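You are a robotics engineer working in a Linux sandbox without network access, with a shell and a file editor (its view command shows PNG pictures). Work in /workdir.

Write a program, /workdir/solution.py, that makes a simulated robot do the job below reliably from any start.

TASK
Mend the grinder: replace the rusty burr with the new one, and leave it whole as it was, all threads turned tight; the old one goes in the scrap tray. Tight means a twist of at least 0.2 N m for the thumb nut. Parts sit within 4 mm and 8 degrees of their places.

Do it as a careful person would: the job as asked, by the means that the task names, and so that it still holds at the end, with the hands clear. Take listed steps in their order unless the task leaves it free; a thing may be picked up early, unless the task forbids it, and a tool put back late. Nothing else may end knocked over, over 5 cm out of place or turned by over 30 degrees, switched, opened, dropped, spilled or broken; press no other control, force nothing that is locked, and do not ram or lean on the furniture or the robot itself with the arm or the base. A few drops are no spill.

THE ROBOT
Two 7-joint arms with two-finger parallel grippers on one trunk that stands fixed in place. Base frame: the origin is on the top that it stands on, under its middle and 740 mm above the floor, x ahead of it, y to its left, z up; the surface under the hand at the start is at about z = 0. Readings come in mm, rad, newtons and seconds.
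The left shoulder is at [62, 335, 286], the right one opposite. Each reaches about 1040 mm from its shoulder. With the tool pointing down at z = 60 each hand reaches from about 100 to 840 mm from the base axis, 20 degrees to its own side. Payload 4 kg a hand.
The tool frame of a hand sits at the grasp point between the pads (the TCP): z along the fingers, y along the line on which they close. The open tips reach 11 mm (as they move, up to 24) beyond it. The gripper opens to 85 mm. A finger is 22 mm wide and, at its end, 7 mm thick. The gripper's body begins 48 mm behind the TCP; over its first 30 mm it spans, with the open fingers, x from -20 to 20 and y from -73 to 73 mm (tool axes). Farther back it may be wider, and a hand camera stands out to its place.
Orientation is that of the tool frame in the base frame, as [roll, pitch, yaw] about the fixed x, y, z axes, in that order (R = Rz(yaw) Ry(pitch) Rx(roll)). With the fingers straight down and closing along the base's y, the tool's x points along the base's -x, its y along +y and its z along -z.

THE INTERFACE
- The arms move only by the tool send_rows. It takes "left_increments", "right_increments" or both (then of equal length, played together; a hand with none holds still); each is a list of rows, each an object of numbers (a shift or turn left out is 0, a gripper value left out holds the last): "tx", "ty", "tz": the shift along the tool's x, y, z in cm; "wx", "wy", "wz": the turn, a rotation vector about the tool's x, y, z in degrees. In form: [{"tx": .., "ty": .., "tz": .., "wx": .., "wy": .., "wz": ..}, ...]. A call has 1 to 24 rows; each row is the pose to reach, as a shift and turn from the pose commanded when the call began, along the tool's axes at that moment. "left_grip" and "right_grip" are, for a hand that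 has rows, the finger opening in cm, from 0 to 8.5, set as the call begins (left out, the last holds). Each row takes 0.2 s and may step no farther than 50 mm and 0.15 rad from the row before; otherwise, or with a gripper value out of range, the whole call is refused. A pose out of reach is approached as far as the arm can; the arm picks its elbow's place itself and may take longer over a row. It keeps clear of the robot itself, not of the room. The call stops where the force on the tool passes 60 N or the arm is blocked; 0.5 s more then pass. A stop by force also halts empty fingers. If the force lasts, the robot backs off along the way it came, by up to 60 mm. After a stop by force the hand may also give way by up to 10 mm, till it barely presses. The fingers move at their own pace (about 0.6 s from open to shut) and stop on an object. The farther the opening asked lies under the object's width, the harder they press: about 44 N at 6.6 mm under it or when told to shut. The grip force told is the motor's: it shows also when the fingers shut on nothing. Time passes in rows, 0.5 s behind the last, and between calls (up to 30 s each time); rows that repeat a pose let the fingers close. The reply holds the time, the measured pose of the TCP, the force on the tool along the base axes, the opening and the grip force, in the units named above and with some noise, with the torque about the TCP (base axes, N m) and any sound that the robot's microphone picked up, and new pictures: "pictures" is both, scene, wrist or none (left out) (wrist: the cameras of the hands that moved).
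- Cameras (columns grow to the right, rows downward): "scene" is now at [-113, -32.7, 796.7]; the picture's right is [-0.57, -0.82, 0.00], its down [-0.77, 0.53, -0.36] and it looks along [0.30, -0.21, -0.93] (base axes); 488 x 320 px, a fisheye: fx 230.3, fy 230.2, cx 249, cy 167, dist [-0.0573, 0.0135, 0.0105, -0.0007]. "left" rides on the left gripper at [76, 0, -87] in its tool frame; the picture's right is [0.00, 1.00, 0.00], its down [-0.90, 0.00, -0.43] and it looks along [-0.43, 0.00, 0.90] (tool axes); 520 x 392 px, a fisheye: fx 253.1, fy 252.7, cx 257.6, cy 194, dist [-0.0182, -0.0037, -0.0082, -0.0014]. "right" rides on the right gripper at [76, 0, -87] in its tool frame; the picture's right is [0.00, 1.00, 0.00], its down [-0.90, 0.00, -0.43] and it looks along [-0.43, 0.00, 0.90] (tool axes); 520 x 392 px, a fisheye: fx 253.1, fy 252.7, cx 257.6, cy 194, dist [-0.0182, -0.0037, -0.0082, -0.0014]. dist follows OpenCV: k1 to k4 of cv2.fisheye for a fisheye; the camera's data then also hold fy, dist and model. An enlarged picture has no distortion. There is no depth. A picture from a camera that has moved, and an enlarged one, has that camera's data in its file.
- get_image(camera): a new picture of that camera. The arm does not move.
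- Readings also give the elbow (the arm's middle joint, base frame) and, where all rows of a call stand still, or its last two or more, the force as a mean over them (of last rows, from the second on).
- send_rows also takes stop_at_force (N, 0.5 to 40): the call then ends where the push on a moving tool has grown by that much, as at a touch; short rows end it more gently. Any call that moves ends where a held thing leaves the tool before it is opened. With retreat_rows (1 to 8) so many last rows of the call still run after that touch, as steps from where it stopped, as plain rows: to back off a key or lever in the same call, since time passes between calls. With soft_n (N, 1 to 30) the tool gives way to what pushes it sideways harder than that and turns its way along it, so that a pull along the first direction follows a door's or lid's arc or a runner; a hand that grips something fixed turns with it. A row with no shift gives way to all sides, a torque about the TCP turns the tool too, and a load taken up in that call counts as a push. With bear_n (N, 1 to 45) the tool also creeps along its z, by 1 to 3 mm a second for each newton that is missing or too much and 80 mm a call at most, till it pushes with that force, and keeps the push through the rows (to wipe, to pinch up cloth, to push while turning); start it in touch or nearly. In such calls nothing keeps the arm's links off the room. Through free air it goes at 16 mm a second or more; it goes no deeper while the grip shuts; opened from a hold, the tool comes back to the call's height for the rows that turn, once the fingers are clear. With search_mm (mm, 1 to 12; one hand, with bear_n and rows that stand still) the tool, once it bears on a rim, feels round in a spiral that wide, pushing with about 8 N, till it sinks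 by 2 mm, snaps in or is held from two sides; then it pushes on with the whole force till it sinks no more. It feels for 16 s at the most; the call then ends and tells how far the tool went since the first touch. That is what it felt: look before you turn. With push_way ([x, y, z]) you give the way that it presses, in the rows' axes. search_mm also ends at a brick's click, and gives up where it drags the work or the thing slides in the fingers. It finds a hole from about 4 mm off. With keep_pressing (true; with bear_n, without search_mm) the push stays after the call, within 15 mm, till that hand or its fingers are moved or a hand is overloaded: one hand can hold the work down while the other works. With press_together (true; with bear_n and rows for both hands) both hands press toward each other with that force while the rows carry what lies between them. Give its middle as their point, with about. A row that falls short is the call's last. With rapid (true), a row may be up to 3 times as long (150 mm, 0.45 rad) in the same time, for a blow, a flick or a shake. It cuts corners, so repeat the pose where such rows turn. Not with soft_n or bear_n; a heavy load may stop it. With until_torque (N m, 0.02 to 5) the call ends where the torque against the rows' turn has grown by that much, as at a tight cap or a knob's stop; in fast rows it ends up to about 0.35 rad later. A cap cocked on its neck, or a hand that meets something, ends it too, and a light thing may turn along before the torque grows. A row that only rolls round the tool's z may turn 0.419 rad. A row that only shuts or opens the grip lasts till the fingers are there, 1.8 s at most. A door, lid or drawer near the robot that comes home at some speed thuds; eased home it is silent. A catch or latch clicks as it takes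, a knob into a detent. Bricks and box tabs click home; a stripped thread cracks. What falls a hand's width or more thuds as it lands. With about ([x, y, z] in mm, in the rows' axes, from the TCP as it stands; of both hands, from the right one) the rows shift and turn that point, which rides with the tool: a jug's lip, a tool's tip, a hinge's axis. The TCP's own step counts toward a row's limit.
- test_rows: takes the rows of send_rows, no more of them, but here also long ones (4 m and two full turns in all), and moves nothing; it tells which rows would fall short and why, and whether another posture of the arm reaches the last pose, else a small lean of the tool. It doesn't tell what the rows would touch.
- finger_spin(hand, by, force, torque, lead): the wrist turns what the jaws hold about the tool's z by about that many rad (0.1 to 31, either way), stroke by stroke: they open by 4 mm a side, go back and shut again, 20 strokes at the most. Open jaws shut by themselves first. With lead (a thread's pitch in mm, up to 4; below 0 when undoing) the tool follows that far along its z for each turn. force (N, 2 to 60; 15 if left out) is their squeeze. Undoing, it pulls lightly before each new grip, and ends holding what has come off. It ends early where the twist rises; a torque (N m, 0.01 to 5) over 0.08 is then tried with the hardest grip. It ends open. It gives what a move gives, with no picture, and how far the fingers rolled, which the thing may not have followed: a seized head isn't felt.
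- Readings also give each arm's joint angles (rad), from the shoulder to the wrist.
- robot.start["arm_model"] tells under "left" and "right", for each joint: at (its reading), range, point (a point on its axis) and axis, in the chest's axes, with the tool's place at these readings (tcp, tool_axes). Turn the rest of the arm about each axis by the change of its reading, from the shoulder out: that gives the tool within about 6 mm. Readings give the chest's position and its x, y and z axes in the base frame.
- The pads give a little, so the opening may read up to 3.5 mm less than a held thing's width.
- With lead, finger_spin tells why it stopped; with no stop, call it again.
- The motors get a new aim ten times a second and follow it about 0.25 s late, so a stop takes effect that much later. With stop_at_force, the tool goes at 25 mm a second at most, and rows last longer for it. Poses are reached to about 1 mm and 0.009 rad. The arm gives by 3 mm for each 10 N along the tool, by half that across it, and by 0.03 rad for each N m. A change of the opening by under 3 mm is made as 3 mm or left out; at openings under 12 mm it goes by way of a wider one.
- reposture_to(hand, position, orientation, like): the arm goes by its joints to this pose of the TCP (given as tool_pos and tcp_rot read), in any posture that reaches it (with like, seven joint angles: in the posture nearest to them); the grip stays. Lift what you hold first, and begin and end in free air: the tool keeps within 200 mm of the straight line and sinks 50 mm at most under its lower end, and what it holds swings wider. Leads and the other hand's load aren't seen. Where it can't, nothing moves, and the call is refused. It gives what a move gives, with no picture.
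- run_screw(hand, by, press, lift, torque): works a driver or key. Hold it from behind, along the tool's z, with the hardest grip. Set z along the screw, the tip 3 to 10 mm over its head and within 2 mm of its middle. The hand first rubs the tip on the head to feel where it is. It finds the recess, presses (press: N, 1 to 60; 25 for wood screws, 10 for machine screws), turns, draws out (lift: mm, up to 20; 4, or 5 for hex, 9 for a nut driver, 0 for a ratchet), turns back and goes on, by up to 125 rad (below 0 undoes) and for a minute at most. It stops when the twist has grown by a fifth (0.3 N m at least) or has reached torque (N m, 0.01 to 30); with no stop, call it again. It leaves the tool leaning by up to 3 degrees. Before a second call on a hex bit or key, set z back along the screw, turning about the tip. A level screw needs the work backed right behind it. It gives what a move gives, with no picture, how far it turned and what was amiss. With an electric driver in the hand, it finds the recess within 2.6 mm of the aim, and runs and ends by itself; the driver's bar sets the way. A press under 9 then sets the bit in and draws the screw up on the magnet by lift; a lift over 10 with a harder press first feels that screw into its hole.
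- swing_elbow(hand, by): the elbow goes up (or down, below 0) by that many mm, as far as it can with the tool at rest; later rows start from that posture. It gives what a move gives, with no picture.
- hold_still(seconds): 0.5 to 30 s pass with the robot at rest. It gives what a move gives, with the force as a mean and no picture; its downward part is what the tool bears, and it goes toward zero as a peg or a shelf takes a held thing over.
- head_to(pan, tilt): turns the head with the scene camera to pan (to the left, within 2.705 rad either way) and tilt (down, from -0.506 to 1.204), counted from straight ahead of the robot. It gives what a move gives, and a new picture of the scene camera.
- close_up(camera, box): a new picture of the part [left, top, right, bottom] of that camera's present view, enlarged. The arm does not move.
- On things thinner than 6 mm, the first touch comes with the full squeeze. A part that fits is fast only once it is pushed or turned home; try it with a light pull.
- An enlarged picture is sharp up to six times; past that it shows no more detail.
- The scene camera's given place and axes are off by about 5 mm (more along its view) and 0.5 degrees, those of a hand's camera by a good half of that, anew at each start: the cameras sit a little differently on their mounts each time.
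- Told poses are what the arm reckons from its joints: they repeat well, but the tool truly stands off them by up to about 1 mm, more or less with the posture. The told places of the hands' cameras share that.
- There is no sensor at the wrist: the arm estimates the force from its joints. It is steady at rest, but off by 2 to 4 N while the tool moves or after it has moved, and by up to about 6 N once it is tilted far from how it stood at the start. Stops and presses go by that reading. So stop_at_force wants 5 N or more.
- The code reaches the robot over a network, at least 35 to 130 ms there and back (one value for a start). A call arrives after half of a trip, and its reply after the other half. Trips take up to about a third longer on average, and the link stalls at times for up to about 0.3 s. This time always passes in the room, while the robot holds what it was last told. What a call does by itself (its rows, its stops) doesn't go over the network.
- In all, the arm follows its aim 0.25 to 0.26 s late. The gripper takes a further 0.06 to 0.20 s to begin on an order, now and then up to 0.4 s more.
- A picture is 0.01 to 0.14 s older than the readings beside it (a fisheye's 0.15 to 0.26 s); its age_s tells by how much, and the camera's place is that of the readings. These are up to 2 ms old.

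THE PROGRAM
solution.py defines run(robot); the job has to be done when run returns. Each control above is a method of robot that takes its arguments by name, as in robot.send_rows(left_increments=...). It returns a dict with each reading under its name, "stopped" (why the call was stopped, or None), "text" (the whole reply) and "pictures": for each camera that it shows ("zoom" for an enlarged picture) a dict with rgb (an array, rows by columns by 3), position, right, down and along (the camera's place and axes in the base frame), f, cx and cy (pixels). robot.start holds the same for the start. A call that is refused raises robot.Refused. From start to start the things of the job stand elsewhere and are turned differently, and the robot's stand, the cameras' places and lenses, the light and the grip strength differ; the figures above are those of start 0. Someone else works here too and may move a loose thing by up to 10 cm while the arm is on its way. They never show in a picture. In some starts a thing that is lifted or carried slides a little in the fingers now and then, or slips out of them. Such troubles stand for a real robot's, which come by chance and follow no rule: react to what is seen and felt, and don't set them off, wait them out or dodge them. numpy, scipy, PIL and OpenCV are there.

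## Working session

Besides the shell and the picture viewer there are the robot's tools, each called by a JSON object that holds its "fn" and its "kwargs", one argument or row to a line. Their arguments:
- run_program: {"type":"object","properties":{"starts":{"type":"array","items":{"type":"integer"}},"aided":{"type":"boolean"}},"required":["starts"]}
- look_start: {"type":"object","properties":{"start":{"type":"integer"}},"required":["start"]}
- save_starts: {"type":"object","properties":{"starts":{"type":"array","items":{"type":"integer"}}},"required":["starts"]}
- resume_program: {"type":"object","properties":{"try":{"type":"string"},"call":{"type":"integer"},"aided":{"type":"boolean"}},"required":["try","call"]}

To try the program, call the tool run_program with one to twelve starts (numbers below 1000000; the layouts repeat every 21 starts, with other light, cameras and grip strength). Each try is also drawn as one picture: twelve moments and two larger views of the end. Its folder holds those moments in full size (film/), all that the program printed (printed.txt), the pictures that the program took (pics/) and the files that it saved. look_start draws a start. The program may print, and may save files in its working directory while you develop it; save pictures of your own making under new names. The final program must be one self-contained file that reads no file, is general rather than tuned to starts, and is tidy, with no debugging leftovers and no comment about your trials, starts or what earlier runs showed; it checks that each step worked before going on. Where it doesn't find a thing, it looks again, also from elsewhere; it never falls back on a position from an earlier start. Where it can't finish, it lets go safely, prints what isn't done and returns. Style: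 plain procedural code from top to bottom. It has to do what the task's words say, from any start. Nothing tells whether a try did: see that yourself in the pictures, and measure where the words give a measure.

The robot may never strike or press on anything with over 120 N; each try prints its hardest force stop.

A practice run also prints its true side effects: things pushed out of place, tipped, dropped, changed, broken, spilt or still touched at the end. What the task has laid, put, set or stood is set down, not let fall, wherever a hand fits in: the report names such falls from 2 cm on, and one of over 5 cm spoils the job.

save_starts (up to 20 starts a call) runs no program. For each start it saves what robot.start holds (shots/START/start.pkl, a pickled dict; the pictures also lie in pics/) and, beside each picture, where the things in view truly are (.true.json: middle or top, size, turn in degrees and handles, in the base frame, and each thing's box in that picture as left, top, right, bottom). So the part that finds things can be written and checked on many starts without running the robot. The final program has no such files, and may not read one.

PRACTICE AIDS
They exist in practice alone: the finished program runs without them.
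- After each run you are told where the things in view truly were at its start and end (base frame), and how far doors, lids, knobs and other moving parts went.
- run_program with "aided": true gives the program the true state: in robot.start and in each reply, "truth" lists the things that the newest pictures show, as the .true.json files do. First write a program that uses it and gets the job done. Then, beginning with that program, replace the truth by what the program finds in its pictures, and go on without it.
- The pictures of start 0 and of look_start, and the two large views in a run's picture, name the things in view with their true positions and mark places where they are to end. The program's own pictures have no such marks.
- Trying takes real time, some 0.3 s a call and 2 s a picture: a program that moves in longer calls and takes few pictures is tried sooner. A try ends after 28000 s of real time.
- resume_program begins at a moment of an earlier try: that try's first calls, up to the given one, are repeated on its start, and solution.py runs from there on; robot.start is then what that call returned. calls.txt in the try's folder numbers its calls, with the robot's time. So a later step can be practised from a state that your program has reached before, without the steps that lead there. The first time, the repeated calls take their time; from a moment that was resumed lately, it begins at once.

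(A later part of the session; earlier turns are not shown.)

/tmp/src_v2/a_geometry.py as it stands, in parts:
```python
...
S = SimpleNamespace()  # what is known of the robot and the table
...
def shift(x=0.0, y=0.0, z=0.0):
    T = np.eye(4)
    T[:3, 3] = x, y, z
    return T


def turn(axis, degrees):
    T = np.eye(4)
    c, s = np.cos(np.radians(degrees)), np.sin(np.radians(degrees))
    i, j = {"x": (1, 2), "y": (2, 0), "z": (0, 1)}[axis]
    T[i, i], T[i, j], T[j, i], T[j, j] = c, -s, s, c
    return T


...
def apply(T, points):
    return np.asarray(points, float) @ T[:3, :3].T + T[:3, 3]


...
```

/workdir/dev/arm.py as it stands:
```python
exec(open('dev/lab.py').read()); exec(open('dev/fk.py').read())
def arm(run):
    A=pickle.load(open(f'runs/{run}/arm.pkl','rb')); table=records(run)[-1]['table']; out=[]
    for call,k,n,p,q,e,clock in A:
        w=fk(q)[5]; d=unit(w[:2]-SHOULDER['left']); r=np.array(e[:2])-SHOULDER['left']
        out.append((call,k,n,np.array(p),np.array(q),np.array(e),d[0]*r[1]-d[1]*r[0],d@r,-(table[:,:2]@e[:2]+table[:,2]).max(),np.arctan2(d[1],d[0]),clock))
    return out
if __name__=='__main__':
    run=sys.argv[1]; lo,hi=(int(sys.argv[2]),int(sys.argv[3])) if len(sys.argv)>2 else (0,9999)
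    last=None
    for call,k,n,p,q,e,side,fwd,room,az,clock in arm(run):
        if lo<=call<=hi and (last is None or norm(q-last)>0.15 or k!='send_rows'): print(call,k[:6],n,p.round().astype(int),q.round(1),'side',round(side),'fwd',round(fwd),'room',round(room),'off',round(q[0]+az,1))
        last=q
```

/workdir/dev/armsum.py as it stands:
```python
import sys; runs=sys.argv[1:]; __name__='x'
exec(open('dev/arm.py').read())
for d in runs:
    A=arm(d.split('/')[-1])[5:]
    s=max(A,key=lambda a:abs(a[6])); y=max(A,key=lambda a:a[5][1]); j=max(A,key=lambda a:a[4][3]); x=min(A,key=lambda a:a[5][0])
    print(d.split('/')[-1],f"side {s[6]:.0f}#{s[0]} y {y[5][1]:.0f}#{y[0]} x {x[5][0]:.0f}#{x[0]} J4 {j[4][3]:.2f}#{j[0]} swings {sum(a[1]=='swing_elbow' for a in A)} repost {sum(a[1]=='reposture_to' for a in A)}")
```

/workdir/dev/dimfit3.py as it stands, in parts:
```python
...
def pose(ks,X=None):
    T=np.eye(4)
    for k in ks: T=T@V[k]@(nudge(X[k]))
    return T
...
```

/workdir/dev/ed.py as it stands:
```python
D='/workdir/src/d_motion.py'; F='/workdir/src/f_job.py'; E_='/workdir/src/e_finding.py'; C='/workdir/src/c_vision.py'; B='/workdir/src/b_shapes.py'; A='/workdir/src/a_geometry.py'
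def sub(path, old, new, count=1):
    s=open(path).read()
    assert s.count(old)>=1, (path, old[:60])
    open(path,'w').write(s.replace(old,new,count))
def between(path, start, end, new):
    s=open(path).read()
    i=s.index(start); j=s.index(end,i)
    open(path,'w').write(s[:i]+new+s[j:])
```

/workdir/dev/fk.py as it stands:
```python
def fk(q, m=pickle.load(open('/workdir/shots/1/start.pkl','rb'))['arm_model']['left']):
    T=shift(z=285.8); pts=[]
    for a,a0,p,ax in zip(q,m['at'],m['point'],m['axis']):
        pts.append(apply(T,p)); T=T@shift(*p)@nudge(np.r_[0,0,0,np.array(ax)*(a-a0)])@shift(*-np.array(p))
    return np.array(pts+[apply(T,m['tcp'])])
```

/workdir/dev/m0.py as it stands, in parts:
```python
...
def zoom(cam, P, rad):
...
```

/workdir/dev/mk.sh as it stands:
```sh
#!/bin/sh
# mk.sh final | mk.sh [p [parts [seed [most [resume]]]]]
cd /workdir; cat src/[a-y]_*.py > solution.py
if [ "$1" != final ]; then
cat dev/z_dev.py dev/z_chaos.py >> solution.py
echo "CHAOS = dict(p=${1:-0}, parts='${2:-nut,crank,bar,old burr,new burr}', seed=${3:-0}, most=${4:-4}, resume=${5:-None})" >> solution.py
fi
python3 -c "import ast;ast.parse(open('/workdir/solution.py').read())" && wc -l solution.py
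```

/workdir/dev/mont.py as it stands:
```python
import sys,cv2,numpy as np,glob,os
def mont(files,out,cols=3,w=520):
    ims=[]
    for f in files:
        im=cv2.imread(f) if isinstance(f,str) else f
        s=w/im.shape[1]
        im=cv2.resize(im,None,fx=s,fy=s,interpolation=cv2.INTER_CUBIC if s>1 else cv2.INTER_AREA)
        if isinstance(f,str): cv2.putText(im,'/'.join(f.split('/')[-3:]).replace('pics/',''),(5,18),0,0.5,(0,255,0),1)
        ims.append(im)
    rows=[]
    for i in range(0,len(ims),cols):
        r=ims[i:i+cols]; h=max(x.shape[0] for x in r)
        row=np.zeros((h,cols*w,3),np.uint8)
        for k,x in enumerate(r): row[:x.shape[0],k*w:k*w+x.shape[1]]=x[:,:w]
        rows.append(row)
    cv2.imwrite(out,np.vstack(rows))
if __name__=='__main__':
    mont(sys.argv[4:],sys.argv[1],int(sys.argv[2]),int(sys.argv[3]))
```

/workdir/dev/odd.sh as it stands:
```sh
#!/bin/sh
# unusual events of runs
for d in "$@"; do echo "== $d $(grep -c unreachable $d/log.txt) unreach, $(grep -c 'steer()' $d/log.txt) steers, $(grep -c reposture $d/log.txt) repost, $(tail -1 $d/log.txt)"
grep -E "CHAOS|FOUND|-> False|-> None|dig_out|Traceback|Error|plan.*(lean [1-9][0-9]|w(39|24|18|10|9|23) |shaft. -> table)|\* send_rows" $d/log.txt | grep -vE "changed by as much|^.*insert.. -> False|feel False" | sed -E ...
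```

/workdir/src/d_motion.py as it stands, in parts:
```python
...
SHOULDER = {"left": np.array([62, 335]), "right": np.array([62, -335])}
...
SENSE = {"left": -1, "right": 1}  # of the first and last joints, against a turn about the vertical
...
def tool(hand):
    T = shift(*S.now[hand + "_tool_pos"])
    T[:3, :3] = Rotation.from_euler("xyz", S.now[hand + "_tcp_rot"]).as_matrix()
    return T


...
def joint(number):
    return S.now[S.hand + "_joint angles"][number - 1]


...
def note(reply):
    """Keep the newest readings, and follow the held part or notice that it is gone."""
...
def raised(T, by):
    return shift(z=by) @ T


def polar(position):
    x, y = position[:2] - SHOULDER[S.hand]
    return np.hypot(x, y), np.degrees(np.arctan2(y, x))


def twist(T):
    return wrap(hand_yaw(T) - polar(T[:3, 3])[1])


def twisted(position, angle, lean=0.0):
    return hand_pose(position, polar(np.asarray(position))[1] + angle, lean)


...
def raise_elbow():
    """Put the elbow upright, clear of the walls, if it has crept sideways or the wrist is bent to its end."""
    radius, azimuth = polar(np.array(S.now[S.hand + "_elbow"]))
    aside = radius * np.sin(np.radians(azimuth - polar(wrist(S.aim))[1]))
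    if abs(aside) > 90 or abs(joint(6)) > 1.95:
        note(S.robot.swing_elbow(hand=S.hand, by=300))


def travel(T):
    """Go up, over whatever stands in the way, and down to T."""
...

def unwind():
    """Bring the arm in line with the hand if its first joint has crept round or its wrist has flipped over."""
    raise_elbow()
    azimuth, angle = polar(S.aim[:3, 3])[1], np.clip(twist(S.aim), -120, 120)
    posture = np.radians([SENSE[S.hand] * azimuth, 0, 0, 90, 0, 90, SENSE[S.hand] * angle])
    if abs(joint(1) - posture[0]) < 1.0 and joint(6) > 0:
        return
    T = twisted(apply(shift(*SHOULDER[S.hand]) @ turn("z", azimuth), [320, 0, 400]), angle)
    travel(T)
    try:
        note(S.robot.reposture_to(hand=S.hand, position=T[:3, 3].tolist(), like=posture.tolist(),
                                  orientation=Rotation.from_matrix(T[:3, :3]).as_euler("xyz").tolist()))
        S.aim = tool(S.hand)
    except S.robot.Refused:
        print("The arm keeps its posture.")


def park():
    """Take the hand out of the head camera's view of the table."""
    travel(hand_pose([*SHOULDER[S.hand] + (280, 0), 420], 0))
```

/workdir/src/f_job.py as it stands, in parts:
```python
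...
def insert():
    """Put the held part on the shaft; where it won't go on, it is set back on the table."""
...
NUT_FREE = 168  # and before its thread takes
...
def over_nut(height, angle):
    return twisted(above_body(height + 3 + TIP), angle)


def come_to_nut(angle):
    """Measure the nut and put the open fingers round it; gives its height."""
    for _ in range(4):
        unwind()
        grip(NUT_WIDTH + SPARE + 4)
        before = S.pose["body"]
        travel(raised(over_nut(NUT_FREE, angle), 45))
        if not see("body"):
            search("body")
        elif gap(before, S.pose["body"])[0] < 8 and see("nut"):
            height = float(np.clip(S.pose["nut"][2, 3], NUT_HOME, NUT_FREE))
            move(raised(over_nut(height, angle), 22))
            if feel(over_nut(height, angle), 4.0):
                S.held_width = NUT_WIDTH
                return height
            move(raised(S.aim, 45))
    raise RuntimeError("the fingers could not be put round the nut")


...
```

View /tmp/a.png

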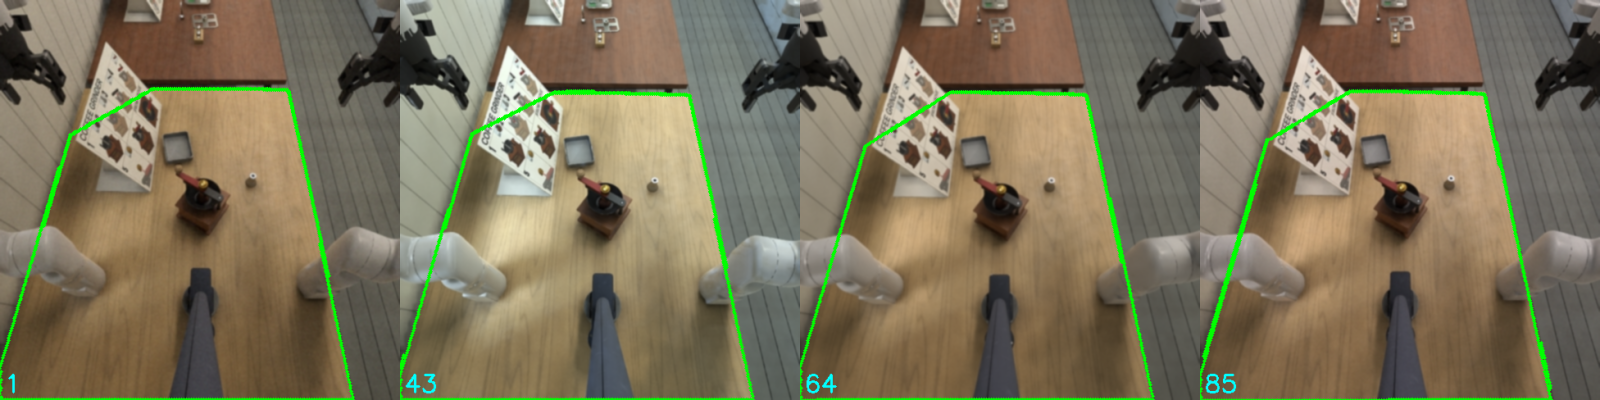

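```bash
cd /workdir && N=24 dev/odd.sh runs/037_start{65,66,76,77,78,79,80,81,82,83,84} 2>/dev/null || bash -c 'N=24 dev/odd.sh runs/037_start{65,66,76,77,78,79,80,81,82,83,84}'; grep -ho "pick(.*True w=.*" runs/037_start*/log.txt | sed -E 's/ +/ /g' | awk '{print $1,$2,$(NF-1),$NF}' | sort | uniq -c | sort -k2 | head -50; python3 dev/armsum.py runs/037_*
```

```text
== runs/037_start65 0 unreach, 4 steers, 2 repost,  645.4 #381  cpu 49
#219 pick(bar,22) -> False w=34.8 N=0.1
#234 FOUND bar rel [180, 123, 5] h-44 t0.0 [true d[0, 0.4, -0] h-44 t0]
#234 pick(bar,22) -> False w=85.2 N=0.0
== runs/037_start66 0 unreach, 4 steers, 1 repost,  607.4 #342  cpu 43
== runs/037_start76 0 unreach, 4 steers, 0 repost,  576.8 #345  cpu 46
== runs/037_start77 0 unreach, 4 steers, 1 repost,  636.6 #381  cpu 49
#193 pick(new burr,22) -> False w=35.4 N=0.1
#208 FOUND new burr rel [-19, -139, 24] h-8 t0.0 [true d[-0.5, 0.1, 0] h92 t0]
#208 pick(new burr,22) -> False w=85.3 N=0.0
== runs/037_start78 0 unreach, 4 steers, 1 repost,  647.9 #381  cpu 51
#216 * [569.6, 280.3, 150.9] w 11.5 ['r4 the held thing left the tool
#226 FOUND bar rel [321, 49, 5] h-91 t0.0 [true d[-0.6, -0.4, 0] h-90 t180]
#260 * [436, 438.4, 48.4] w 11.5 ['r7 the held thing left the tool
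#260 pick(crank,22) -> False w=11.5 N=0.1
#270 FOUND crank rel [139, 166, 21] h-71 t0.0 [true d[-0.5, -0.4, -0.5] h-70 t0]
== runs/037_start79 2 unreach, 4 steers, 0 repost,  625.2 #361  cpu 48
#210 pick(bar,22) -> False w=39.9 N=0.1
#215 pick(bar,22) -> False w=39.9 N=0.1
== runs/037_start80 1 unreach, 4 steers, 0 repost,  570.2 #341  cpu 43
== runs/037_start81 1 unreach, 4 steers, 0 repost,  673.4 #409  cpu 54
#221 * [451.8, 380.6, 144] w 12.7 ['r4 the held thing left the tool
#231 FOUND bar rel [52, 289, 5] h-69 t0.0 [true d[-0.4, 0.5, 0] h-70 t0]
#293 * [408.7, 240.5, 189.3] w 16.7 ['r5 the held thing left the tool
#303 FOUND nut rel [67, 64, 12] h-47 t0.0 [true d[0.1, 0.6, -0.5] h162 t0]
#305 plan(nut,shaft) -> table w25 lean 30 twist 81
== runs/037_start82 0 unreach, 5 steers, 0 repost,  597.4 #352  cpu 45
== runs/037_start83 0 unreach, 4 steers, 0 repost,  578.5 #339  cpu 43
== runs/037_start84 0 unreach, 4 steers, 0 repost,  626.3 #388  cpu 59
#241 * [353.1, 237, 224.4] w 13.7 ['heard: thud', 'r11 the held thing left the tool
#256 FOUND crank rel [127, 115, 13] h-25 t79.8 [true d[0.2, -0.3, 0.5] h-13 t80]
#258 plan(crank,shaft) -> table w24 lean 5 twist -86
#268 * [470.6, 327.7, 91.8] w 15.6 ['r8 the held thing left the tool
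#278 FOUND crank rel [179, 233, 21] h-32 t0.0 [true d[0.2, -0.5, -0.5] h-31 t0]
      1 pick(bar,22) -> w=21.9 N=32.7
      1 pick(bar,22) -> w=21.9 N=33.4
      1 pick(bar,22) -> w=21.9 N=40.4
      1 pick(bar,22) -> w=22.0 N=33.4
      1 pick(bar,22) -> w=22.0 N=33.6
      1 pick(bar,22) -> w=22.0 N=44.3
      1 pick(bar,22) -> w=22.0 N=44.5
      1 pick(bar,22) -> w=22.0 N=44.6
      1 pick(bar,22) -> w=22.0 N=44.7
      1 pick(bar,22) -> w=22.0 N=48.1
      1 pick(bar,22) -> w=22.0 N=48.7
      1 pick(bar,22) -> w=22.0 N=50.0
      1 pick(bar,22) -> w=22.0 N=50.2
      1 pick(bar,22) -> w=22.0 N=50.9
      1 pick(bar,22) -> w=22.0 N=51.1
      1 pick(bar,22) -> w=22.1 N=31.4
      1 pick(bar,22) -> w=22.1 N=33.5
      1 pick(bar,22) -> w=22.1 N=34.1
      1 pick(bar,22) -> w=22.1 N=38.3
      1 pick(bar,22) -> w=22.1 N=41.7
      1 pick(bar,22) -> w=22.1 N=41.8
      1 pick(bar,22) -> w=22.1 N=42.0
      1 pick(bar,22) -> w=22.1 N=47.3
      1 pick(bar,22) -> w=22.1 N=48.1
      1 pick(crank,22) -> w=21.9 N=40.0
      1 pick(crank,22) -> w=21.9 N=40.5
      1 pick(crank,22) -> w=22.0 N=40.3
      1 pick(crank,22) -> w=22.0 N=40.9
      1 pick(crank,22) -> w=22.0 N=44.1
      1 pick(crank,22) -> w=22.0 N=44.2
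      2 pick(crank,22) -> w=22.0 N=44.4
      1 pick(crank,22) -> w=22.0 N=47.8
      1 pick(crank,22) -> w=22.0 N=48.6
      1 pick(crank,22) -> w=22.0 N=49.8
      1 pick(crank,22) -> w=22.0 N=50.1
      1 pick(crank,22) -> w=22.0 N=50.3
      1 pick(crank,22) -> w=22.0 N=50.6
      1 pick(crank,22) -> w=22.1 N=32.7
      1 pick(crank,22) -> w=22.1 N=32.9
      1 pick(crank,22) -> w=22.1 N=33.0
      1 pick(crank,22) -> w=22.1 N=38.6
      1 pick(crank,22) -> w=22.1 N=38.7
      1 pick(crank,22) -> w=22.1 N=40.9
      1 pick(crank,22) -> w=22.1 N=41.3
      1 pick(crank,22) -> w=22.1 N=47.4
      1 pick(crank,22) -> w=22.1 N=47.9
      1 pick(crank,24) -> w=24.0 N=29.0
      1 pick(new burr,22) w=20.3 N=44.2
      1 pick(new burr,22) w=20.5 N=39.8
      1 pick(new burr,22) w=20.5 N=46.7
037_start65 side 152#44 y 397#44 x -30#16 J4 2.30#201 swings 1 repost 2
037_start66 side 312#80 y 450#38 x -6#285 J4 2.40#168 swings 1 repost 1
037_start76 side -98#45 y 339#6 x 28#345 J4 2.42#188 swings 1 repost 0
037_start77 side 95#16 y 441#16 x 22#90 J4 2.35#169 swings 0 repost 1
037_start78 side 70#329 y 412#278 x 29#6 J4 2.29#166 swings 0 repost 1
037_start79 side 180#337 y 339#361 x 26#361 J4 2.38#224 swings 1 repost 0
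037_start80 side 94#334 y 379#334 x 29#6 J4 2.18#107 swings 0 repost 0
037_start81 side 106#400 y 349#239 x 26#409 J4 2.30#135 swings 2 repost 0
037_start82 side 97#14 y 354#13 x 28#352 J4 2.17#213 swings 1 repost 0
037_start83 side 121#331 y 401#331 x 27#339 J4 2.35#210 swings 2 repost 0
037_start84 side 90#380 y 389#269 x 29#7 J4 2.31#129 swings 0 repost 0
037_start85 side 138#65 y 433#81 x 22#81 J4 2.09#81 swings 1 repost 0
```

```bash
cd /workdir && python3 dev/arm.py 037_start66 36 104 | cut -c1-130 | head -50; grep -A14 "bring(bar,shaft)" runs/037_start65/log.txt | cut -c1-200;  grep -A14 "bring(bar,shaft)" runs/037_start79/log.txt | cut -c1-200
```

```text
37 send_r 24 [216  97 240] [-0.3  0.3 -1.6  2.1  0.4  1.1  0.9] side 125 fwd 28 room 244 off -1.3
38 send_r 7 [198 154 240] [-0.5  0.6 -2.   2.2  0.6  1.3  1.3] side 222 fwd 23 room 199 off -1.4
39 swing_ 0 [197 153 240] [-1.   0.2 -2.   2.2  0.2  1.1  1.8] side 78 fwd -41 room 184 off -1.9
43 send_r 3 [197 154 212] [-0.9  0.2 -1.9  2.2  0.2  1.   1.9] side 53 fwd -26 room 205 off -1.8
44 send_r 6 [198 153 190] [-0.9  0.  -1.7  2.3  0.   0.8  2.1] side -5 fwd -10 room 188 off -1.8
46 send_r 20 [198 153 191] [-1.   0.  -1.8  2.3  0.   0.9 -2. ] side -9 fwd -10 room 185 off -1.9
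48 send_r 20 [197 154 191] [-0.2  0.9 -2.   2.3  0.8  1.4  0.8] side 298 fwd 139 room 286 off -1.1
50 send_r 20 [198 153 191] [-1.1  0.  -1.9  2.3  0.   0.9 -2. ] side -7 fwd -12 room 185 off -2.0
52 send_r 20 [198 154 191] [-0.2  0.8 -1.9  2.3  0.8  1.3  0.9] side 284 fwd 112 room 265 off -1.2
54 send_r 20 [198 154 192] [-1.   0.  -1.8  2.3  0.   0.9 -2.1] side -5 fwd -11 room 187 off -1.9
56 send_r 20 [197 153 192] [-0.2  1.  -2.   2.3  0.8  1.4  0.8] side 303 fwd 149 room 293 off -1.1
58 send_r 20 [198 154 192] [-1.1  0.  -1.9  2.3  0.   0.9 -2.1] side -4 fwd -13 room 187 off -2.0
60 send_r 20 [198 153 192] [-0.3  0.7 -1.9  2.3  0.7  1.2  1.1] side 251 fwd 72 room 237 off -1.3
62 send_r 20 [198 154 193] [-1.   0.  -1.8  2.3  0.   0.9 -2.1] side -2 fwd -12 room 189 off -1.9
64 send_r 20 [197 154 193] [-0.1  1.  -2.   2.3  0.8  1.5  0.8] side 307 fwd 162 room 305 off -1.1
66 send_r 20 [198 154 194] [-1.   0.  -1.9  2.3  0.1  0.9 -2.1] side 0 fwd -14 room 189 off -2.0
68 send_r 20 [197 153 194] [-0.2  0.9 -2.   2.3  0.8  1.4  0.9] side 291 fwd 123 room 273 off -1.1
70 send_r 20 [198 154 195] [-1.   0.1 -1.9  2.3  0.1  0.9 -2.1] side 6 fwd -15 room 194 off -1.9
72 send_r 20 [197 153 195] [-0.1  1.  -2.1  2.3  0.8  1.5  0.7] side 310 fwd 173 room 315 off -1.0
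74 send_r 20 [198 154 196] [-1.   0.1 -1.8  2.3  0.1  0.9 -2.1] side 8 fwd -15 room 195 off -1.9
76 send_r 20 [198 154 196] [-0.1  1.1 -2.1  2.3  0.9  1.6  0.7] side 312 fwd 194 room 332 off -1.0
78 send_r 20 [198 154 196] [-0.9  0.1 -1.8  2.3  0.1  0.9 -2.1] side 10 fwd -15 room 197 off -1.8
80 send_r 20 [198 153 196] [-0.1  1.1 -2.1  2.3  0.9  1.6  0.6] side 312 fwd 199 room 329 off -1.0
82 send_r 20 [198 154 196] [-0.9  0.1 -1.8  2.3  0.1  0.9 -2.1] side 13 fwd -15 room 199 off -1.8
85 send_r 5 [198 154 255] [-1.   0.3 -2.1  2.1  0.2  1.1 -2.4] side 86 fwd -45 room 177 off -1.9
90 send_r 9 [253  79 400] [-1.1 -0.1 -1.8  1.5 -0.1  1.6 -1.9] side -49 fwd 9 room 164 off -2.0
91 repost 0 [254  79 400] [ 0.6  0.  -0.3  1.5  0.   1.6 -2.1] side 3 fwd 6 room 204 off -0.3
95 send_r 22 [198 153 256] [ 0.7 -0.1 -0.2  2.2 -0.   1.1 -0.1] side -14 fwd -56 room 153 off -0.3
100 send_r 3 [198 152 225] [ 0.7 -0.1 -0.2  2.2 -0.   1.  -0.1] side -10 fwd -37 room 168 off -0.3
101 send_r 8 [198 152 195] [ 0.7 -0.  -0.2  2.3 -0.   0.9 -0.1] side -3 fwd -14 room 187 off -0.3
104 send_r 6 [199 153 198] [ 0.6 -0.  -0.2  2.3 -0.   0.9 -0.6] side -4 fwd -15 room 186 off -0.3
 344.0 #208  bring(bar,shaft)
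 344.0 #210    plan(bar,shaft) -> shaft w22 lean 0 twist -40 grip [0.0, 0.0, 25.2]
 350.6 #213      fit bar left[213] q=0.86 e=0.86 c=0.88 [391.1, 318.9, -0.0] h-43 t0.0 [true d[1.1, -1.1, -0.0] h-43 t0]
 358.9 #219    pick(bar,22) -> False w=34.8 N=0.1
 358.9 #221    plan(bar,shaft) -> shaft w22 lean 0 twist -40 grip [0.0, 0.0, 25.2]
 361.7 #224      fit bar left[224] q=0.11 e=0.11 c=0.45 [353.6, 284.8, 0.0] h-60 t0.0 [true d[-31.4, 52.8, 0.0] h-44 t0]
 361.7 #224      search(bar)
 361.7 #224        lose(bar) -> [391.0, 319.0, -0.0]
 369.4 #231        fit bar left[231] q=0.94 e=0.94 c=0.92 [384.6, 232.4, 0.0] h136 t0.0 [true d[-0.4, 0.4, 0.0] h-44 t0]
 374.0 #234        fit bar left[234] q=0.78 e=0.78 c=0.91 [385.0, 232.4, -0.0] h-44 t0.0 [true d[0.0, 0.4, -0.0] h-44 t0]
 374.0 #234      FOUND bar rel [180.0, 123.0, 5.0] [385.0, 232.4, -0.0] h-44 t0.0 [true d[0.0, 0.4, -0.0] h-44 t0]
 374.0 #234    pick(bar,22) -> False w=85.2 N=0.0
 374.0 #236    plan(bar,shaft) -> shaft w22 lean 0 twist -27 grip [0.0, 0.0, 25.2]
 377.9 #239      fit bar left[239] q=0.87 e=0.87 c=0.90 [384.5, 232.5, -0.0] h-44 t0.0 [true d[-0.5, 0.5, -0.0] h-44 t0]
 386.6 #244      feel True aim [384.5, 232.5, 55.2] off [-0.51, 0.88, 0.7] F [1.0, 0.8, -0.9]
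 348.8 #205  bring(bar,shaft)
 348.8 #207    plan(bar,shaft) -> shaft w22 lean 0 twist 40 grip [-0.0, -0.0, 25.2]
 356.4 #210      fit bar left[210] q=0.88 e=0.88 c=0.91 [380.3, 263.9, 0.0] h-152 t0.0 [true d[38.3, -6.1, 0.0] h-153 t0]
 356.4 #210    pick(bar,22) -> False w=39.9 N=0.1
 356.4 #212    plan(bar,shaft) -> shaft w22 lean 0 twist 41 grip [-0.0, -0.0, 25.2]
 359.1 #215      fit bar left[215] q=0.86 e=0.86 c=0.91 [342.7, 269.8, 0.0] h-152 t0.0 [true d[0.7, -0.2, 0.0] h-153 t0]
 359.1 #215    pick(bar,22) -> False w=39.9 N=0.1
 359.1 #217    plan(bar,shaft) -> shaft w22 lean 0 twist 41 grip [-0.0, -0.0, 25.2]
 362.0 #220      fit bar left[220] q=0.87 e=0.87 c=0.91 [342.4, 270.0, 0.0] h-152 t0.0 [true d[0.4, -0.0, 0.0] h-153 t0]
 370.8 #225      feel True aim [342.4, 270.0, 55.2] off [-0.23, -0.07, 0.7] F [2.5, 1.8, -3.6]
 370.8 #225    pick(bar,22) -> True w=22.0 N=51.1
 370.8 #225    insert()
 375.4 #229      fit body left[228, 229] q=0.69 e=0.69 c=0.89 [240.9, -59.3, -0.0] h-154 t0.0 [true d[0.9, -3.3, -0.0] h-154 t0]
 375.4 #230        fit bar left[230] held q=0.66 e=0.66 c=0.94 [239.6, -58.6, 198.6] h-154 t0.4 [true d[-0.4, -0.6, -0.4] h-154 t0]
 375.4 #230      see_held() -> True in hand [0.32, 0.02, 25.37] tilt 0.5
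```

```bash
cd /workdir && python3 - <<'E'
exec(open('dev/ed.py').read())
between(D,'def unwind():','def park():','''def unwind():
    """Bring the arm in line with the hand if its first joint has crept round or its wrist has flipped; True if the hand moved."""
    raise_elbow()
    azimuth, angle = polar(S.aim[:3, 3])[1], np.clip(twist(S.aim), -120, 120)
    posture = np.radians([SENSE[S.hand] * azimuth, 0, 0, 90, 0, 90, SENSE[S.hand] * angle])
    if abs(joint(1) - posture[0]) < 1.0 and joint(6) > 0:
        return False
    T = twisted(apply(shift(*SHOULDER[S.hand]) @ turn("z", azimuth), [320, 0, 400]), angle)
    travel(T)
    try:
        note(S.robot.reposture_to(hand=S.hand, position=T[:3, 3].tolist(), like=posture.tolist(),
                                  orientation=Rotation.from_matrix(T[:3, :3]).as_euler("xyz").tolist()))
        S.aim = tool(S.hand)
    except S.robot.Refused:
        print("The arm keeps its posture.")
    return True


''')
sub(F,'''        before = S.pose["body"]
        travel(raised(over_nut(NUT_FREE, angle), 45))
''','''        before, above = S.pose["body"], raised(over_nut(NUT_FREE, angle), 45)
        travel(above)
        if unwind():
            travel(above)
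''')
E
dev/mk.sh
```

```text
1629 solution.py
```

{"fn": "run_program", "kwargs": {
  "starts": [85,86,87,88,89,90,91,92,93,94,95,106],
  "aided": true
}}

```text
start 85: the program ran to its end; ended at 603 s after 359 calls; force stops 0; side effects: none; picture: runs/038_start85/film.png
truly, at the start (base frame, mm): coffee grinder middle [293.0, -6.0, 88.0], turned 57.0 degrees; new burr middle [404.0, -174.0, 24.0], turned 126.0 degrees; bridge bar middle [290.0, -4.0, 148.0], turned 57.0 degrees; grinder crank middle [313.0, 31.0, 174.0], turned 57.0 degrees; thumb nut middle [290.0, -4.0, 173.0], turned 57.0 degrees; rusty burr middle [290.0, -4.0, 118.0], turned 57.0 degrees; scrap top [552.0, 92.0, 4.0], turned 11.0 degrees; leaflet middle [575.0, 270.0, 133.0], turned -1.0 degrees; scrap tray middle [552.0, 92.0, 13.0], turned 11.0 degrees
truly, at the end (base frame, mm): coffee grinder middle [294.0, -6.0, 88.0], turned 57.0 degrees; new burr middle [290.0, -5.0, 118.0], turned 121.0 degrees; bridge bar middle [291.0, -5.0, 148.0], turned 57.0 degrees; grinder crank middle [313.0, 31.0, 173.0], turned 57.0 degrees; thumb nut middle [291.0, -4.0, 173.0], turned -82.0 degrees; rusty burr middle [554.0, 92.0, 28.0], turned 87.0 degrees; scrap top [552.0, 92.0, 4.0], turned 11.0 degrees; leaflet middle [575.0, 270.0, 133.0], turned -1.0 degrees
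Done: the new burr is in, the nut is tight and the rusty burr is in the tray.

start 86: the program ran to its end; ended at 30 s after 19 calls; force stops 0; side effects: none; picture: runs/038_start86/film.png
truly, at the start (base frame, mm): coffee grinder middle [201.0, 109.0, 88.0], turned -85.0 degrees; new burr middle [356.0, 65.0, 24.0], turned 107.0 degrees; bridge bar middle [204.0, 109.0, 148.0], turned -85.0 degrees; grinder crank middle [208.0, 67.0, 174.0], turned -85.0 degrees; thumb nut middle [204.0, 109.0, 173.0], turned -85.0 degrees; rusty burr middle [204.0, 109.0, 118.0], turned -85.0 degrees; scrap top [352.0, -128.0, 4.0], turned -176.0 degrees; leaflet middle [623.0, 19.0, 133.0], turned -80.0 degrees; scrap tray middle [352.0, -128.0, 13.0], turned -176.0 degrees
truly, at the end (base frame, mm): coffee grinder middle [201.0, 109.0, 88.0], turned -85.0 degrees; new burr middle [356.0, 65.0, 24.0], turned 107.0 degrees; bridge bar middle [204.0, 109.0, 148.0], turned -85.0 degrees; grinder crank middle [208.0, 67.0, 174.0], turned -85.0 degrees; thumb nut middle [204.0, 109.0, 173.0], turned -85.0 degrees; rusty burr middle [204.0, 109.0, 118.0], turned -85.0 degrees; scrap top [352.0, -128.0, 4.0], turned -176.0 degrees
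The grinder is not mended: the body could not be found.

start 87: the program ran to its end; ended at 586 s after 341 calls; force stops 0; side effects: none; picture: runs/038_start87/film.png
truly, at the start (base frame, mm): coffee grinder middle [195.0, 154.0, 88.0], turned -113.0 degrees; new burr middle [373.0, 70.0, 24.0], turned -101.0 degrees; bridge bar middle [198.0, 153.0, 148.0], turned -113.0 degrees; grinder crank middle [181.0, 114.0, 174.0], turned -113.0 degrees; thumb nut middle [198.0, 153.0, 173.0], turned -113.0 degrees; rusty burr middle [198.0, 153.0, 118.0], turned -113.0 degrees; scrap top [230.0, -113.0, 4.0], turned 155.0 degrees; leaflet middle [602.0, -153.0, 133.0], turned -81.0 degrees; scrap tray middle [230.0, -113.0, 13.0], turned 155.0 degrees
truly, at the end (base frame, mm): coffee grinder middle [195.0, 154.0, 88.0], turned -113.0 degrees; new burr middle [198.0, 153.0, 118.0], turned -105.0 degrees; bridge bar middle [198.0, 153.0, 148.0], turned -113.0 degrees; grinder crank middle [182.0, 114.0, 173.0], turned -112.0 degrees; thumb nut middle [198.0, 153.0, 173.0], turned 143.0 degrees; rusty burr middle [231.0, -114.0, 28.0], turned -118.0 degrees; scrap top [230.0, -113.0, 4.0], turned 155.0 degrees
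Done: the new burr is in, the nut is tight and the rusty burr is in the tray.

start 88: the program ran to its end; ended at 641 s after 390 calls; force stops 0; side effects: none; picture: runs/038_start88/film.png
truly, at the start (base frame, mm): coffee grinder middle [245.0, 115.0, 88.0], turned -81.0 degrees; new burr middle [464.0, 155.0, 24.0], turned -59.0 degrees; bridge bar middle [248.0, 116.0, 148.0], turned -81.0 degrees; grinder crank middle [255.0, 74.0, 174.0], turned -81.0 degrees; thumb nut middle [248.0, 116.0, 173.0], turned -81.0 degrees; rusty burr middle [248.0, 116.0, 118.0], turned -81.0 degrees; scrap top [448.0, 9.0, 4.0], turned 89.0 degrees; scrap tray middle [448.0, 9.0, 13.0], turned 89.0 degrees; leaflet middle [652.0, -109.0, 133.0], turned -98.0 degrees
truly, at the end (base frame, mm): coffee grinder middle [245.0, 115.0, 88.0], turned -81.0 degrees; new burr middle [249.0, 116.0, 118.0], turned -91.0 degrees; bridge bar middle [249.0, 116.0, 148.0], turned -81.0 degrees; grinder crank middle [255.0, 74.0, 173.0], turned -80.0 degrees; thumb nut middle [248.0, 116.0, 173.0], turned 169.0 degrees; rusty burr middle [449.0, 8.0, 28.0], turned -94.0 degrees; scrap top [448.0, 9.0, 4.0], turned 89.0 degrees
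Done: the new burr is in, the nut is tight and the rusty burr is in the tray.

start 89: the program ran to its end; ended at 619 s after 366 calls; force stops 0; side effects: none; picture: runs/038_start89/film.png
truly, at the start (base frame, mm): coffee grinder middle [320.0, 172.0, 88.0], turned -43.0 degrees; new burr middle [134.0, 21.0, 24.0], turned -26.0 degrees; bridge bar middle [322.0, 175.0, 148.0], turned -43.0 degrees; grinder crank middle [353.0, 146.0, 174.0], turned -43.0 degrees; thumb nut middle [322.0, 175.0, 173.0], turned -43.0 degrees; rusty burr middle [322.0, 175.0, 118.0], turned -43.0 degrees; scrap top [360.0, -219.0, 4.0], turned -74.0 degrees; leaflet middle [674.0, -103.0, 133.0], turned -86.0 degrees; scrap tray middle [360.0, -219.0, 13.0], turned -74.0 degrees
truly, at the end (base frame, mm): coffee grinder middle [320.0, 172.0, 88.0], turned -43.0 degrees; new burr middle [323.0, 174.0, 118.0], turned -50.0 degrees; bridge bar middle [322.0, 175.0, 148.0], turned -44.0 degrees; grinder crank middle [353.0, 146.0, 173.0], turned -43.0 degrees; thumb nut middle [322.0, 175.0, 173.0], turned -153.0 degrees; rusty burr middle [362.0, -226.0, 28.0], turned -84.0 degrees; scrap top [360.0, -219.0, 4.0], turned -74.0 degrees; scrap tray middle [360.0, -219.0, 13.0], turned -74.0 degrees
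Done: the new burr is in, the nut is tight and the rusty burr is in the tray.

start 90: the program ran to its end; ended at 576 s after 341 calls; force stops 0; side effects: none; picture: runs/038_start90/film.png
truly, at the start (base frame, mm): coffee grinder middle [425.0, 228.0, 88.0], turned -106.0 degrees; new burr middle [212.0, 50.0, 24.0], turned -119.0 degrees; bridge bar middle [428.0, 227.0, 148.0], turned -106.0 degrees; grinder crank middle [417.0, 186.0, 174.0], turned -106.0 degrees; thumb nut middle [428.0, 227.0, 173.0], turned -106.0 degrees; rusty burr middle [428.0, 227.0, 118.0], turned -106.0 degrees; scrap top [273.0, -202.0, 4.0], turned -67.0 degrees; scrap tray middle [273.0, -202.0, 13.0], turned -67.0 degrees; leaflet middle [674.0, -112.0, 133.0], turned -91.0 degrees
truly, at the end (base frame, mm): coffee grinder middle [425.0, 228.0, 88.0], turned -106.0 degrees; new burr middle [429.0, 226.0, 118.0], turned -77.0 degrees; bridge bar middle [429.0, 226.0, 148.0], turned -106.0 degrees; grinder crank middle [417.0, 186.0, 173.0], turned -106.0 degrees; thumb nut middle [429.0, 227.0, 173.0], turned 121.0 degrees; rusty burr middle [273.0, -203.0, 28.0], turned -146.0 degrees; scrap top [273.0, -202.0, 4.0], turned -67.0 degrees; scrap tray middle [273.0, -202.0, 13.0], turned -67.0 degrees
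Done: the new burr is in, the nut is tight and the rusty burr is in the tray.

start 91: the program ran to its end; ended at 598 s after 346 calls; force stops 0; side effects: none; picture: runs/038_start91/film.png
truly, at the start (base frame, mm): coffee grinder middle [287.0, 228.0, 88.0], turned -89.0 degrees; new burr middle [140.0, 5.0, 24.0], turned -40.0 degrees; bridge bar middle [291.0, 228.0, 148.0], turned -89.0 degrees; grinder crank middle [292.0, 186.0, 174.0], turned -89.0 degrees; thumb nut middle [291.0, 228.0, 173.0], turned -89.0 degrees; rusty burr middle [291.0, 228.0, 118.0], turned -89.0 degrees; scrap top [286.0, -97.0, 4.0], turned -27.0 degrees; leaflet middle [573.0, -54.0, 133.0], turned -76.0 degrees; scrap tray middle [286.0, -97.0, 13.0], turned -27.0 degrees
truly, at the end (base frame, mm): coffee grinder middle [287.0, 228.0, 88.0], turned -89.0 degrees; new burr middle [290.0, 228.0, 118.0], turned 13.0 degrees; bridge bar middle [290.0, 228.0, 148.0], turned -89.0 degrees; grinder crank middle [291.0, 186.0, 173.0], turned -89.0 degrees; thumb nut middle [290.0, 228.0, 173.0], turned 163.0 degrees; rusty burr middle [287.0, -97.0, 28.0], turned -138.0 degrees; scrap top [286.0, -97.0, 4.0], turned -27.0 degrees
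Done: the new burr is in, the nut is tight and the rusty burr is in the tray.

start 92: the program ran to its end; ended at 597 s after 343 calls; force stops 0; side effects: none; picture: runs/038_start92/film.png
truly, at the start (base frame, mm): coffee grinder middle [305.0, 162.0, 88.0], turned -77.0 degrees; new burr middle [286.0, -31.0, 24.0], turned -17.0 degrees; bridge bar middle [308.0, 163.0, 148.0], turned -77.0 degrees; grinder crank middle [318.0, 122.0, 174.0], turned -77.0 degrees; thumb nut middle [308.0, 163.0, 173.0], turned -77.0 degrees; rusty burr middle [308.0, 163.0, 118.0], turned -77.0 degrees; scrap top [285.0, -158.0, 4.0], turned 99.0 degrees; leaflet middle [598.0, -159.0, 133.0], turned -86.0 degrees; scrap tray middle [285.0, -158.0, 13.0], turned 99.0 degrees
truly, at the end (base frame, mm): coffee grinder middle [305.0, 162.0, 88.0], turned -77.0 degrees; new burr middle [308.0, 162.0, 118.0], turned -7.0 degrees; bridge bar middle [307.0, 162.0, 148.0], turned -77.0 degrees; grinder crank middle [316.0, 122.0, 173.0], turned -78.0 degrees; thumb nut middle [308.0, 163.0, 173.0], turned 174.0 degrees; rusty burr middle [287.0, -159.0, 28.0], turned -116.0 degrees; scrap top [285.0, -158.0, 4.0], turned 99.0 degrees
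Done: the new burr is in, the nut is tight and the rusty burr is in the tray.

start 93: the program ran to its end; ended at 607 s after 357 calls; force stops 0; side effects: none; picture: runs/038_start93/film.png
truly, at the start (base frame, mm): coffee grinder middle [279.0, 253.0, 88.0], turned -35.0 degrees; new burr middle [88.0, 229.0, 24.0], turned -10.0 degrees; bridge bar middle [281.0, 255.0, 148.0], turned -35.0 degrees; grinder crank middle [315.0, 231.0, 174.0], turned -35.0 degrees; thumb nut middle [281.0, 255.0, 173.0], turned -35.0 degrees; rusty burr middle [281.0, 255.0, 118.0], turned -35.0 degrees; scrap top [163.0, -21.0, 4.0], turned -135.0 degrees; leaflet middle [431.0, -74.0, 133.0], turned -95.0 degrees; scrap tray middle [163.0, -21.0, 13.0], turned -135.0 degrees
truly, at the end (base frame, mm): coffee grinder middle [279.0, 253.0, 88.0], turned -35.0 degrees; new burr middle [281.0, 256.0, 118.0], turned 0.0 degrees; bridge bar middle [280.0, 255.0, 148.0], turned -35.0 degrees; grinder crank middle [314.0, 231.0, 173.0], turned -36.0 degrees; thumb nut middle [281.0, 256.0, 173.0], turned -151.0 degrees; rusty burr middle [163.0, -22.0, 28.0], turned -98.0 degrees; scrap top [163.0, -21.0, 4.0], turned -135.0 degrees; leaflet middle [431.0, -74.0, 133.0], turned -95.0 degrees
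Done: the new burr is in, the nut is tight and the rusty burr is in the tray.

start 94: the program ran to its end; ended at 572 s after 343 calls; force stops 0; side effects: none; picture: runs/038_start94/film.png
truly, at the start (base frame, mm): coffee grinder middle [302.0, 198.0, 88.0], turned -82.0 degrees; new burr middle [158.0, 64.0, 24.0], turned -76.0 degrees; bridge bar middle [305.0, 199.0, 148.0], turned -82.0 degrees; grinder crank middle [311.0, 157.0, 174.0], turned -82.0 degrees; thumb nut middle [305.0, 199.0, 173.0], turned -82.0 degrees; rusty burr middle [305.0, 199.0, 118.0], turned -82.0 degrees; scrap top [304.0, -161.0, 4.0], turned -84.0 degrees; leaflet middle [506.0, -1.0, 133.0], turned -89.0 degrees; scrap tray middle [304.0, -161.0, 13.0], turned -84.0 degrees
truly, at the end (base frame, mm): coffee grinder middle [302.0, 199.0, 88.0], turned -82.0 degrees; new burr middle [305.0, 199.0, 118.0], turned -32.0 degrees; bridge bar middle [305.0, 199.0, 148.0], turned -82.0 degrees; grinder crank middle [310.0, 158.0, 173.0], turned -82.0 degrees; thumb nut middle [305.0, 199.0, 173.0], turned 170.0 degrees; rusty burr middle [305.0, -161.0, 28.0], turned -109.0 degrees; scrap top [304.0, -161.0, 4.0], turned -84.0 degrees
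Done: the new burr is in, the nut is tight and the rusty burr is in the tray.

start 95: the program ran to its end; ended at 678 s after 402 calls; force stops 0; side effects: none; picture: runs/038_start95/film.png
truly, at the start (base frame, mm): coffee grinder middle [391.0, 142.0, 88.0], turned -95.0 degrees; new burr middle [302.0, -14.0, 24.0], turned 104.0 degrees; bridge bar middle [394.0, 142.0, 148.0], turned -95.0 degrees; grinder crank middle [390.0, 100.0, 174.0], turned -95.0 degrees; thumb nut middle [394.0, 142.0, 173.0], turned -95.0 degrees; rusty burr middle [394.0, 142.0, 118.0], turned -95.0 degrees; scrap top [211.0, 120.0, 4.0], turned -85.0 degrees; leaflet middle [614.0, -48.0, 133.0], turned -82.0 degrees; scrap tray middle [211.0, 120.0, 13.0], turned -85.0 degrees
truly, at the end (base frame, mm): coffee grinder middle [391.0, 142.0, 88.0], turned -95.0 degrees; new burr middle [394.0, 142.0, 118.0], turned 126.0 degrees; bridge bar middle [394.0, 141.0, 148.0], turned -95.0 degrees; grinder crank middle [390.0, 100.0, 173.0], turned -95.0 degrees; thumb nut middle [394.0, 142.0, 173.0], turned -111.0 degrees; rusty burr middle [210.0, 120.0, 28.0], turned -123.0 degrees; scrap top [211.0, 120.0, 4.0], turned -85.0 degrees
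Done: the new burr is in, the nut is tight and the rusty burr is in the tray.

start 106: the program ran to its end; ended at 594 s after 343 calls; force stops 0; side effects: none; picture: runs/038_start106/film.png
truly, at the start (base frame, mm): coffee grinder middle [293.0, -6.0, 88.0], turned 57.0 degrees; new burr middle [404.0, -175.0, 24.0], turned 126.0 degrees; bridge bar middle [290.0, -5.0, 148.0], turned 57.0 degrees; grinder crank middle [313.0, 31.0, 174.0], turned 57.0 degrees; thumb nut middle [290.0, -5.0, 173.0], turned 57.0 degrees; rusty burr middle [290.0, -5.0, 118.0], turned 57.0 degrees; scrap top [552.0, 92.0, 4.0], turned 11.0 degrees; leaflet middle [575.0, 270.0, 133.0], turned -1.0 degrees
truly, at the end (base frame, mm): coffee grinder middle [293.0, -6.0, 88.0], turned 57.0 degrees; new burr middle [290.0, -4.0, 118.0], turned 121.0 degrees; bridge bar middle [291.0, -5.0, 148.0], turned 57.0 degrees; grinder crank middle [313.0, 31.0, 173.0], turned 57.0 degrees; thumb nut middle [290.0, -4.0, 173.0], turned -83.0 degrees; rusty burr middle [553.0, 90.0, 28.0], turned 78.0 degrees; scrap top [552.0, 92.0, 4.0], turned 11.0 degrees; leaflet middle [575.0, 270.0, 133.0], turned -1.0 degrees
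Done: the new burr is in, the nut is tight and the rusty burr is in the tray.
```

```bash
cd /workdir && cut -c1-200 runs/038_start86/log.txt; ls runs/038_start86/pics; python3 - <<'E'
import sys; sys.path.insert(0,'dev')
import cv2,glob
from mont import mont
fs=['runs/038_start86/pics/000_scene.png','runs/038_start86/pics/000_left.png']+sorted(glob.glob('runs/038_start86/pics/*zoom.png'))[:4]
mont([cv2.imread(f) for f in fs],'/tmp/a.png',3,480)
E
```

```text
  13.6 #4    survey()
  13.6 #4      overview()
  15.6 #7      fit leaflet scene[7] q=0.67 e=0.82 c=0.29 [619.4, 18.1, -3.2] h-79 t0.5
  15.6 #7      search(body)
  19.9 #10       overview()
  22.0 #14       unreachable: left hand would fall short: row 9, 10, 11 (row 9: joint 6 at its end (1 is at the shoulder); short by 1.0 mm a
  26.1 #18       unreachable: left hand would fall short: row 10, 11 (row 10: joint 6 at its end (1 is at the shoulder); short by 80.0 mm an
  30.1 #19   cpu 2
000_left.json
000_left.png
000_right.json
000_right.png
000_scene.json
000_scene.png
008_scene.json
008_scene.png
009_zoom.json
009_zoom.png
015_scene.json
015_scene.png
016_zoom.json
016_zoom.png
020_zoom.json
020_zoom.png
```

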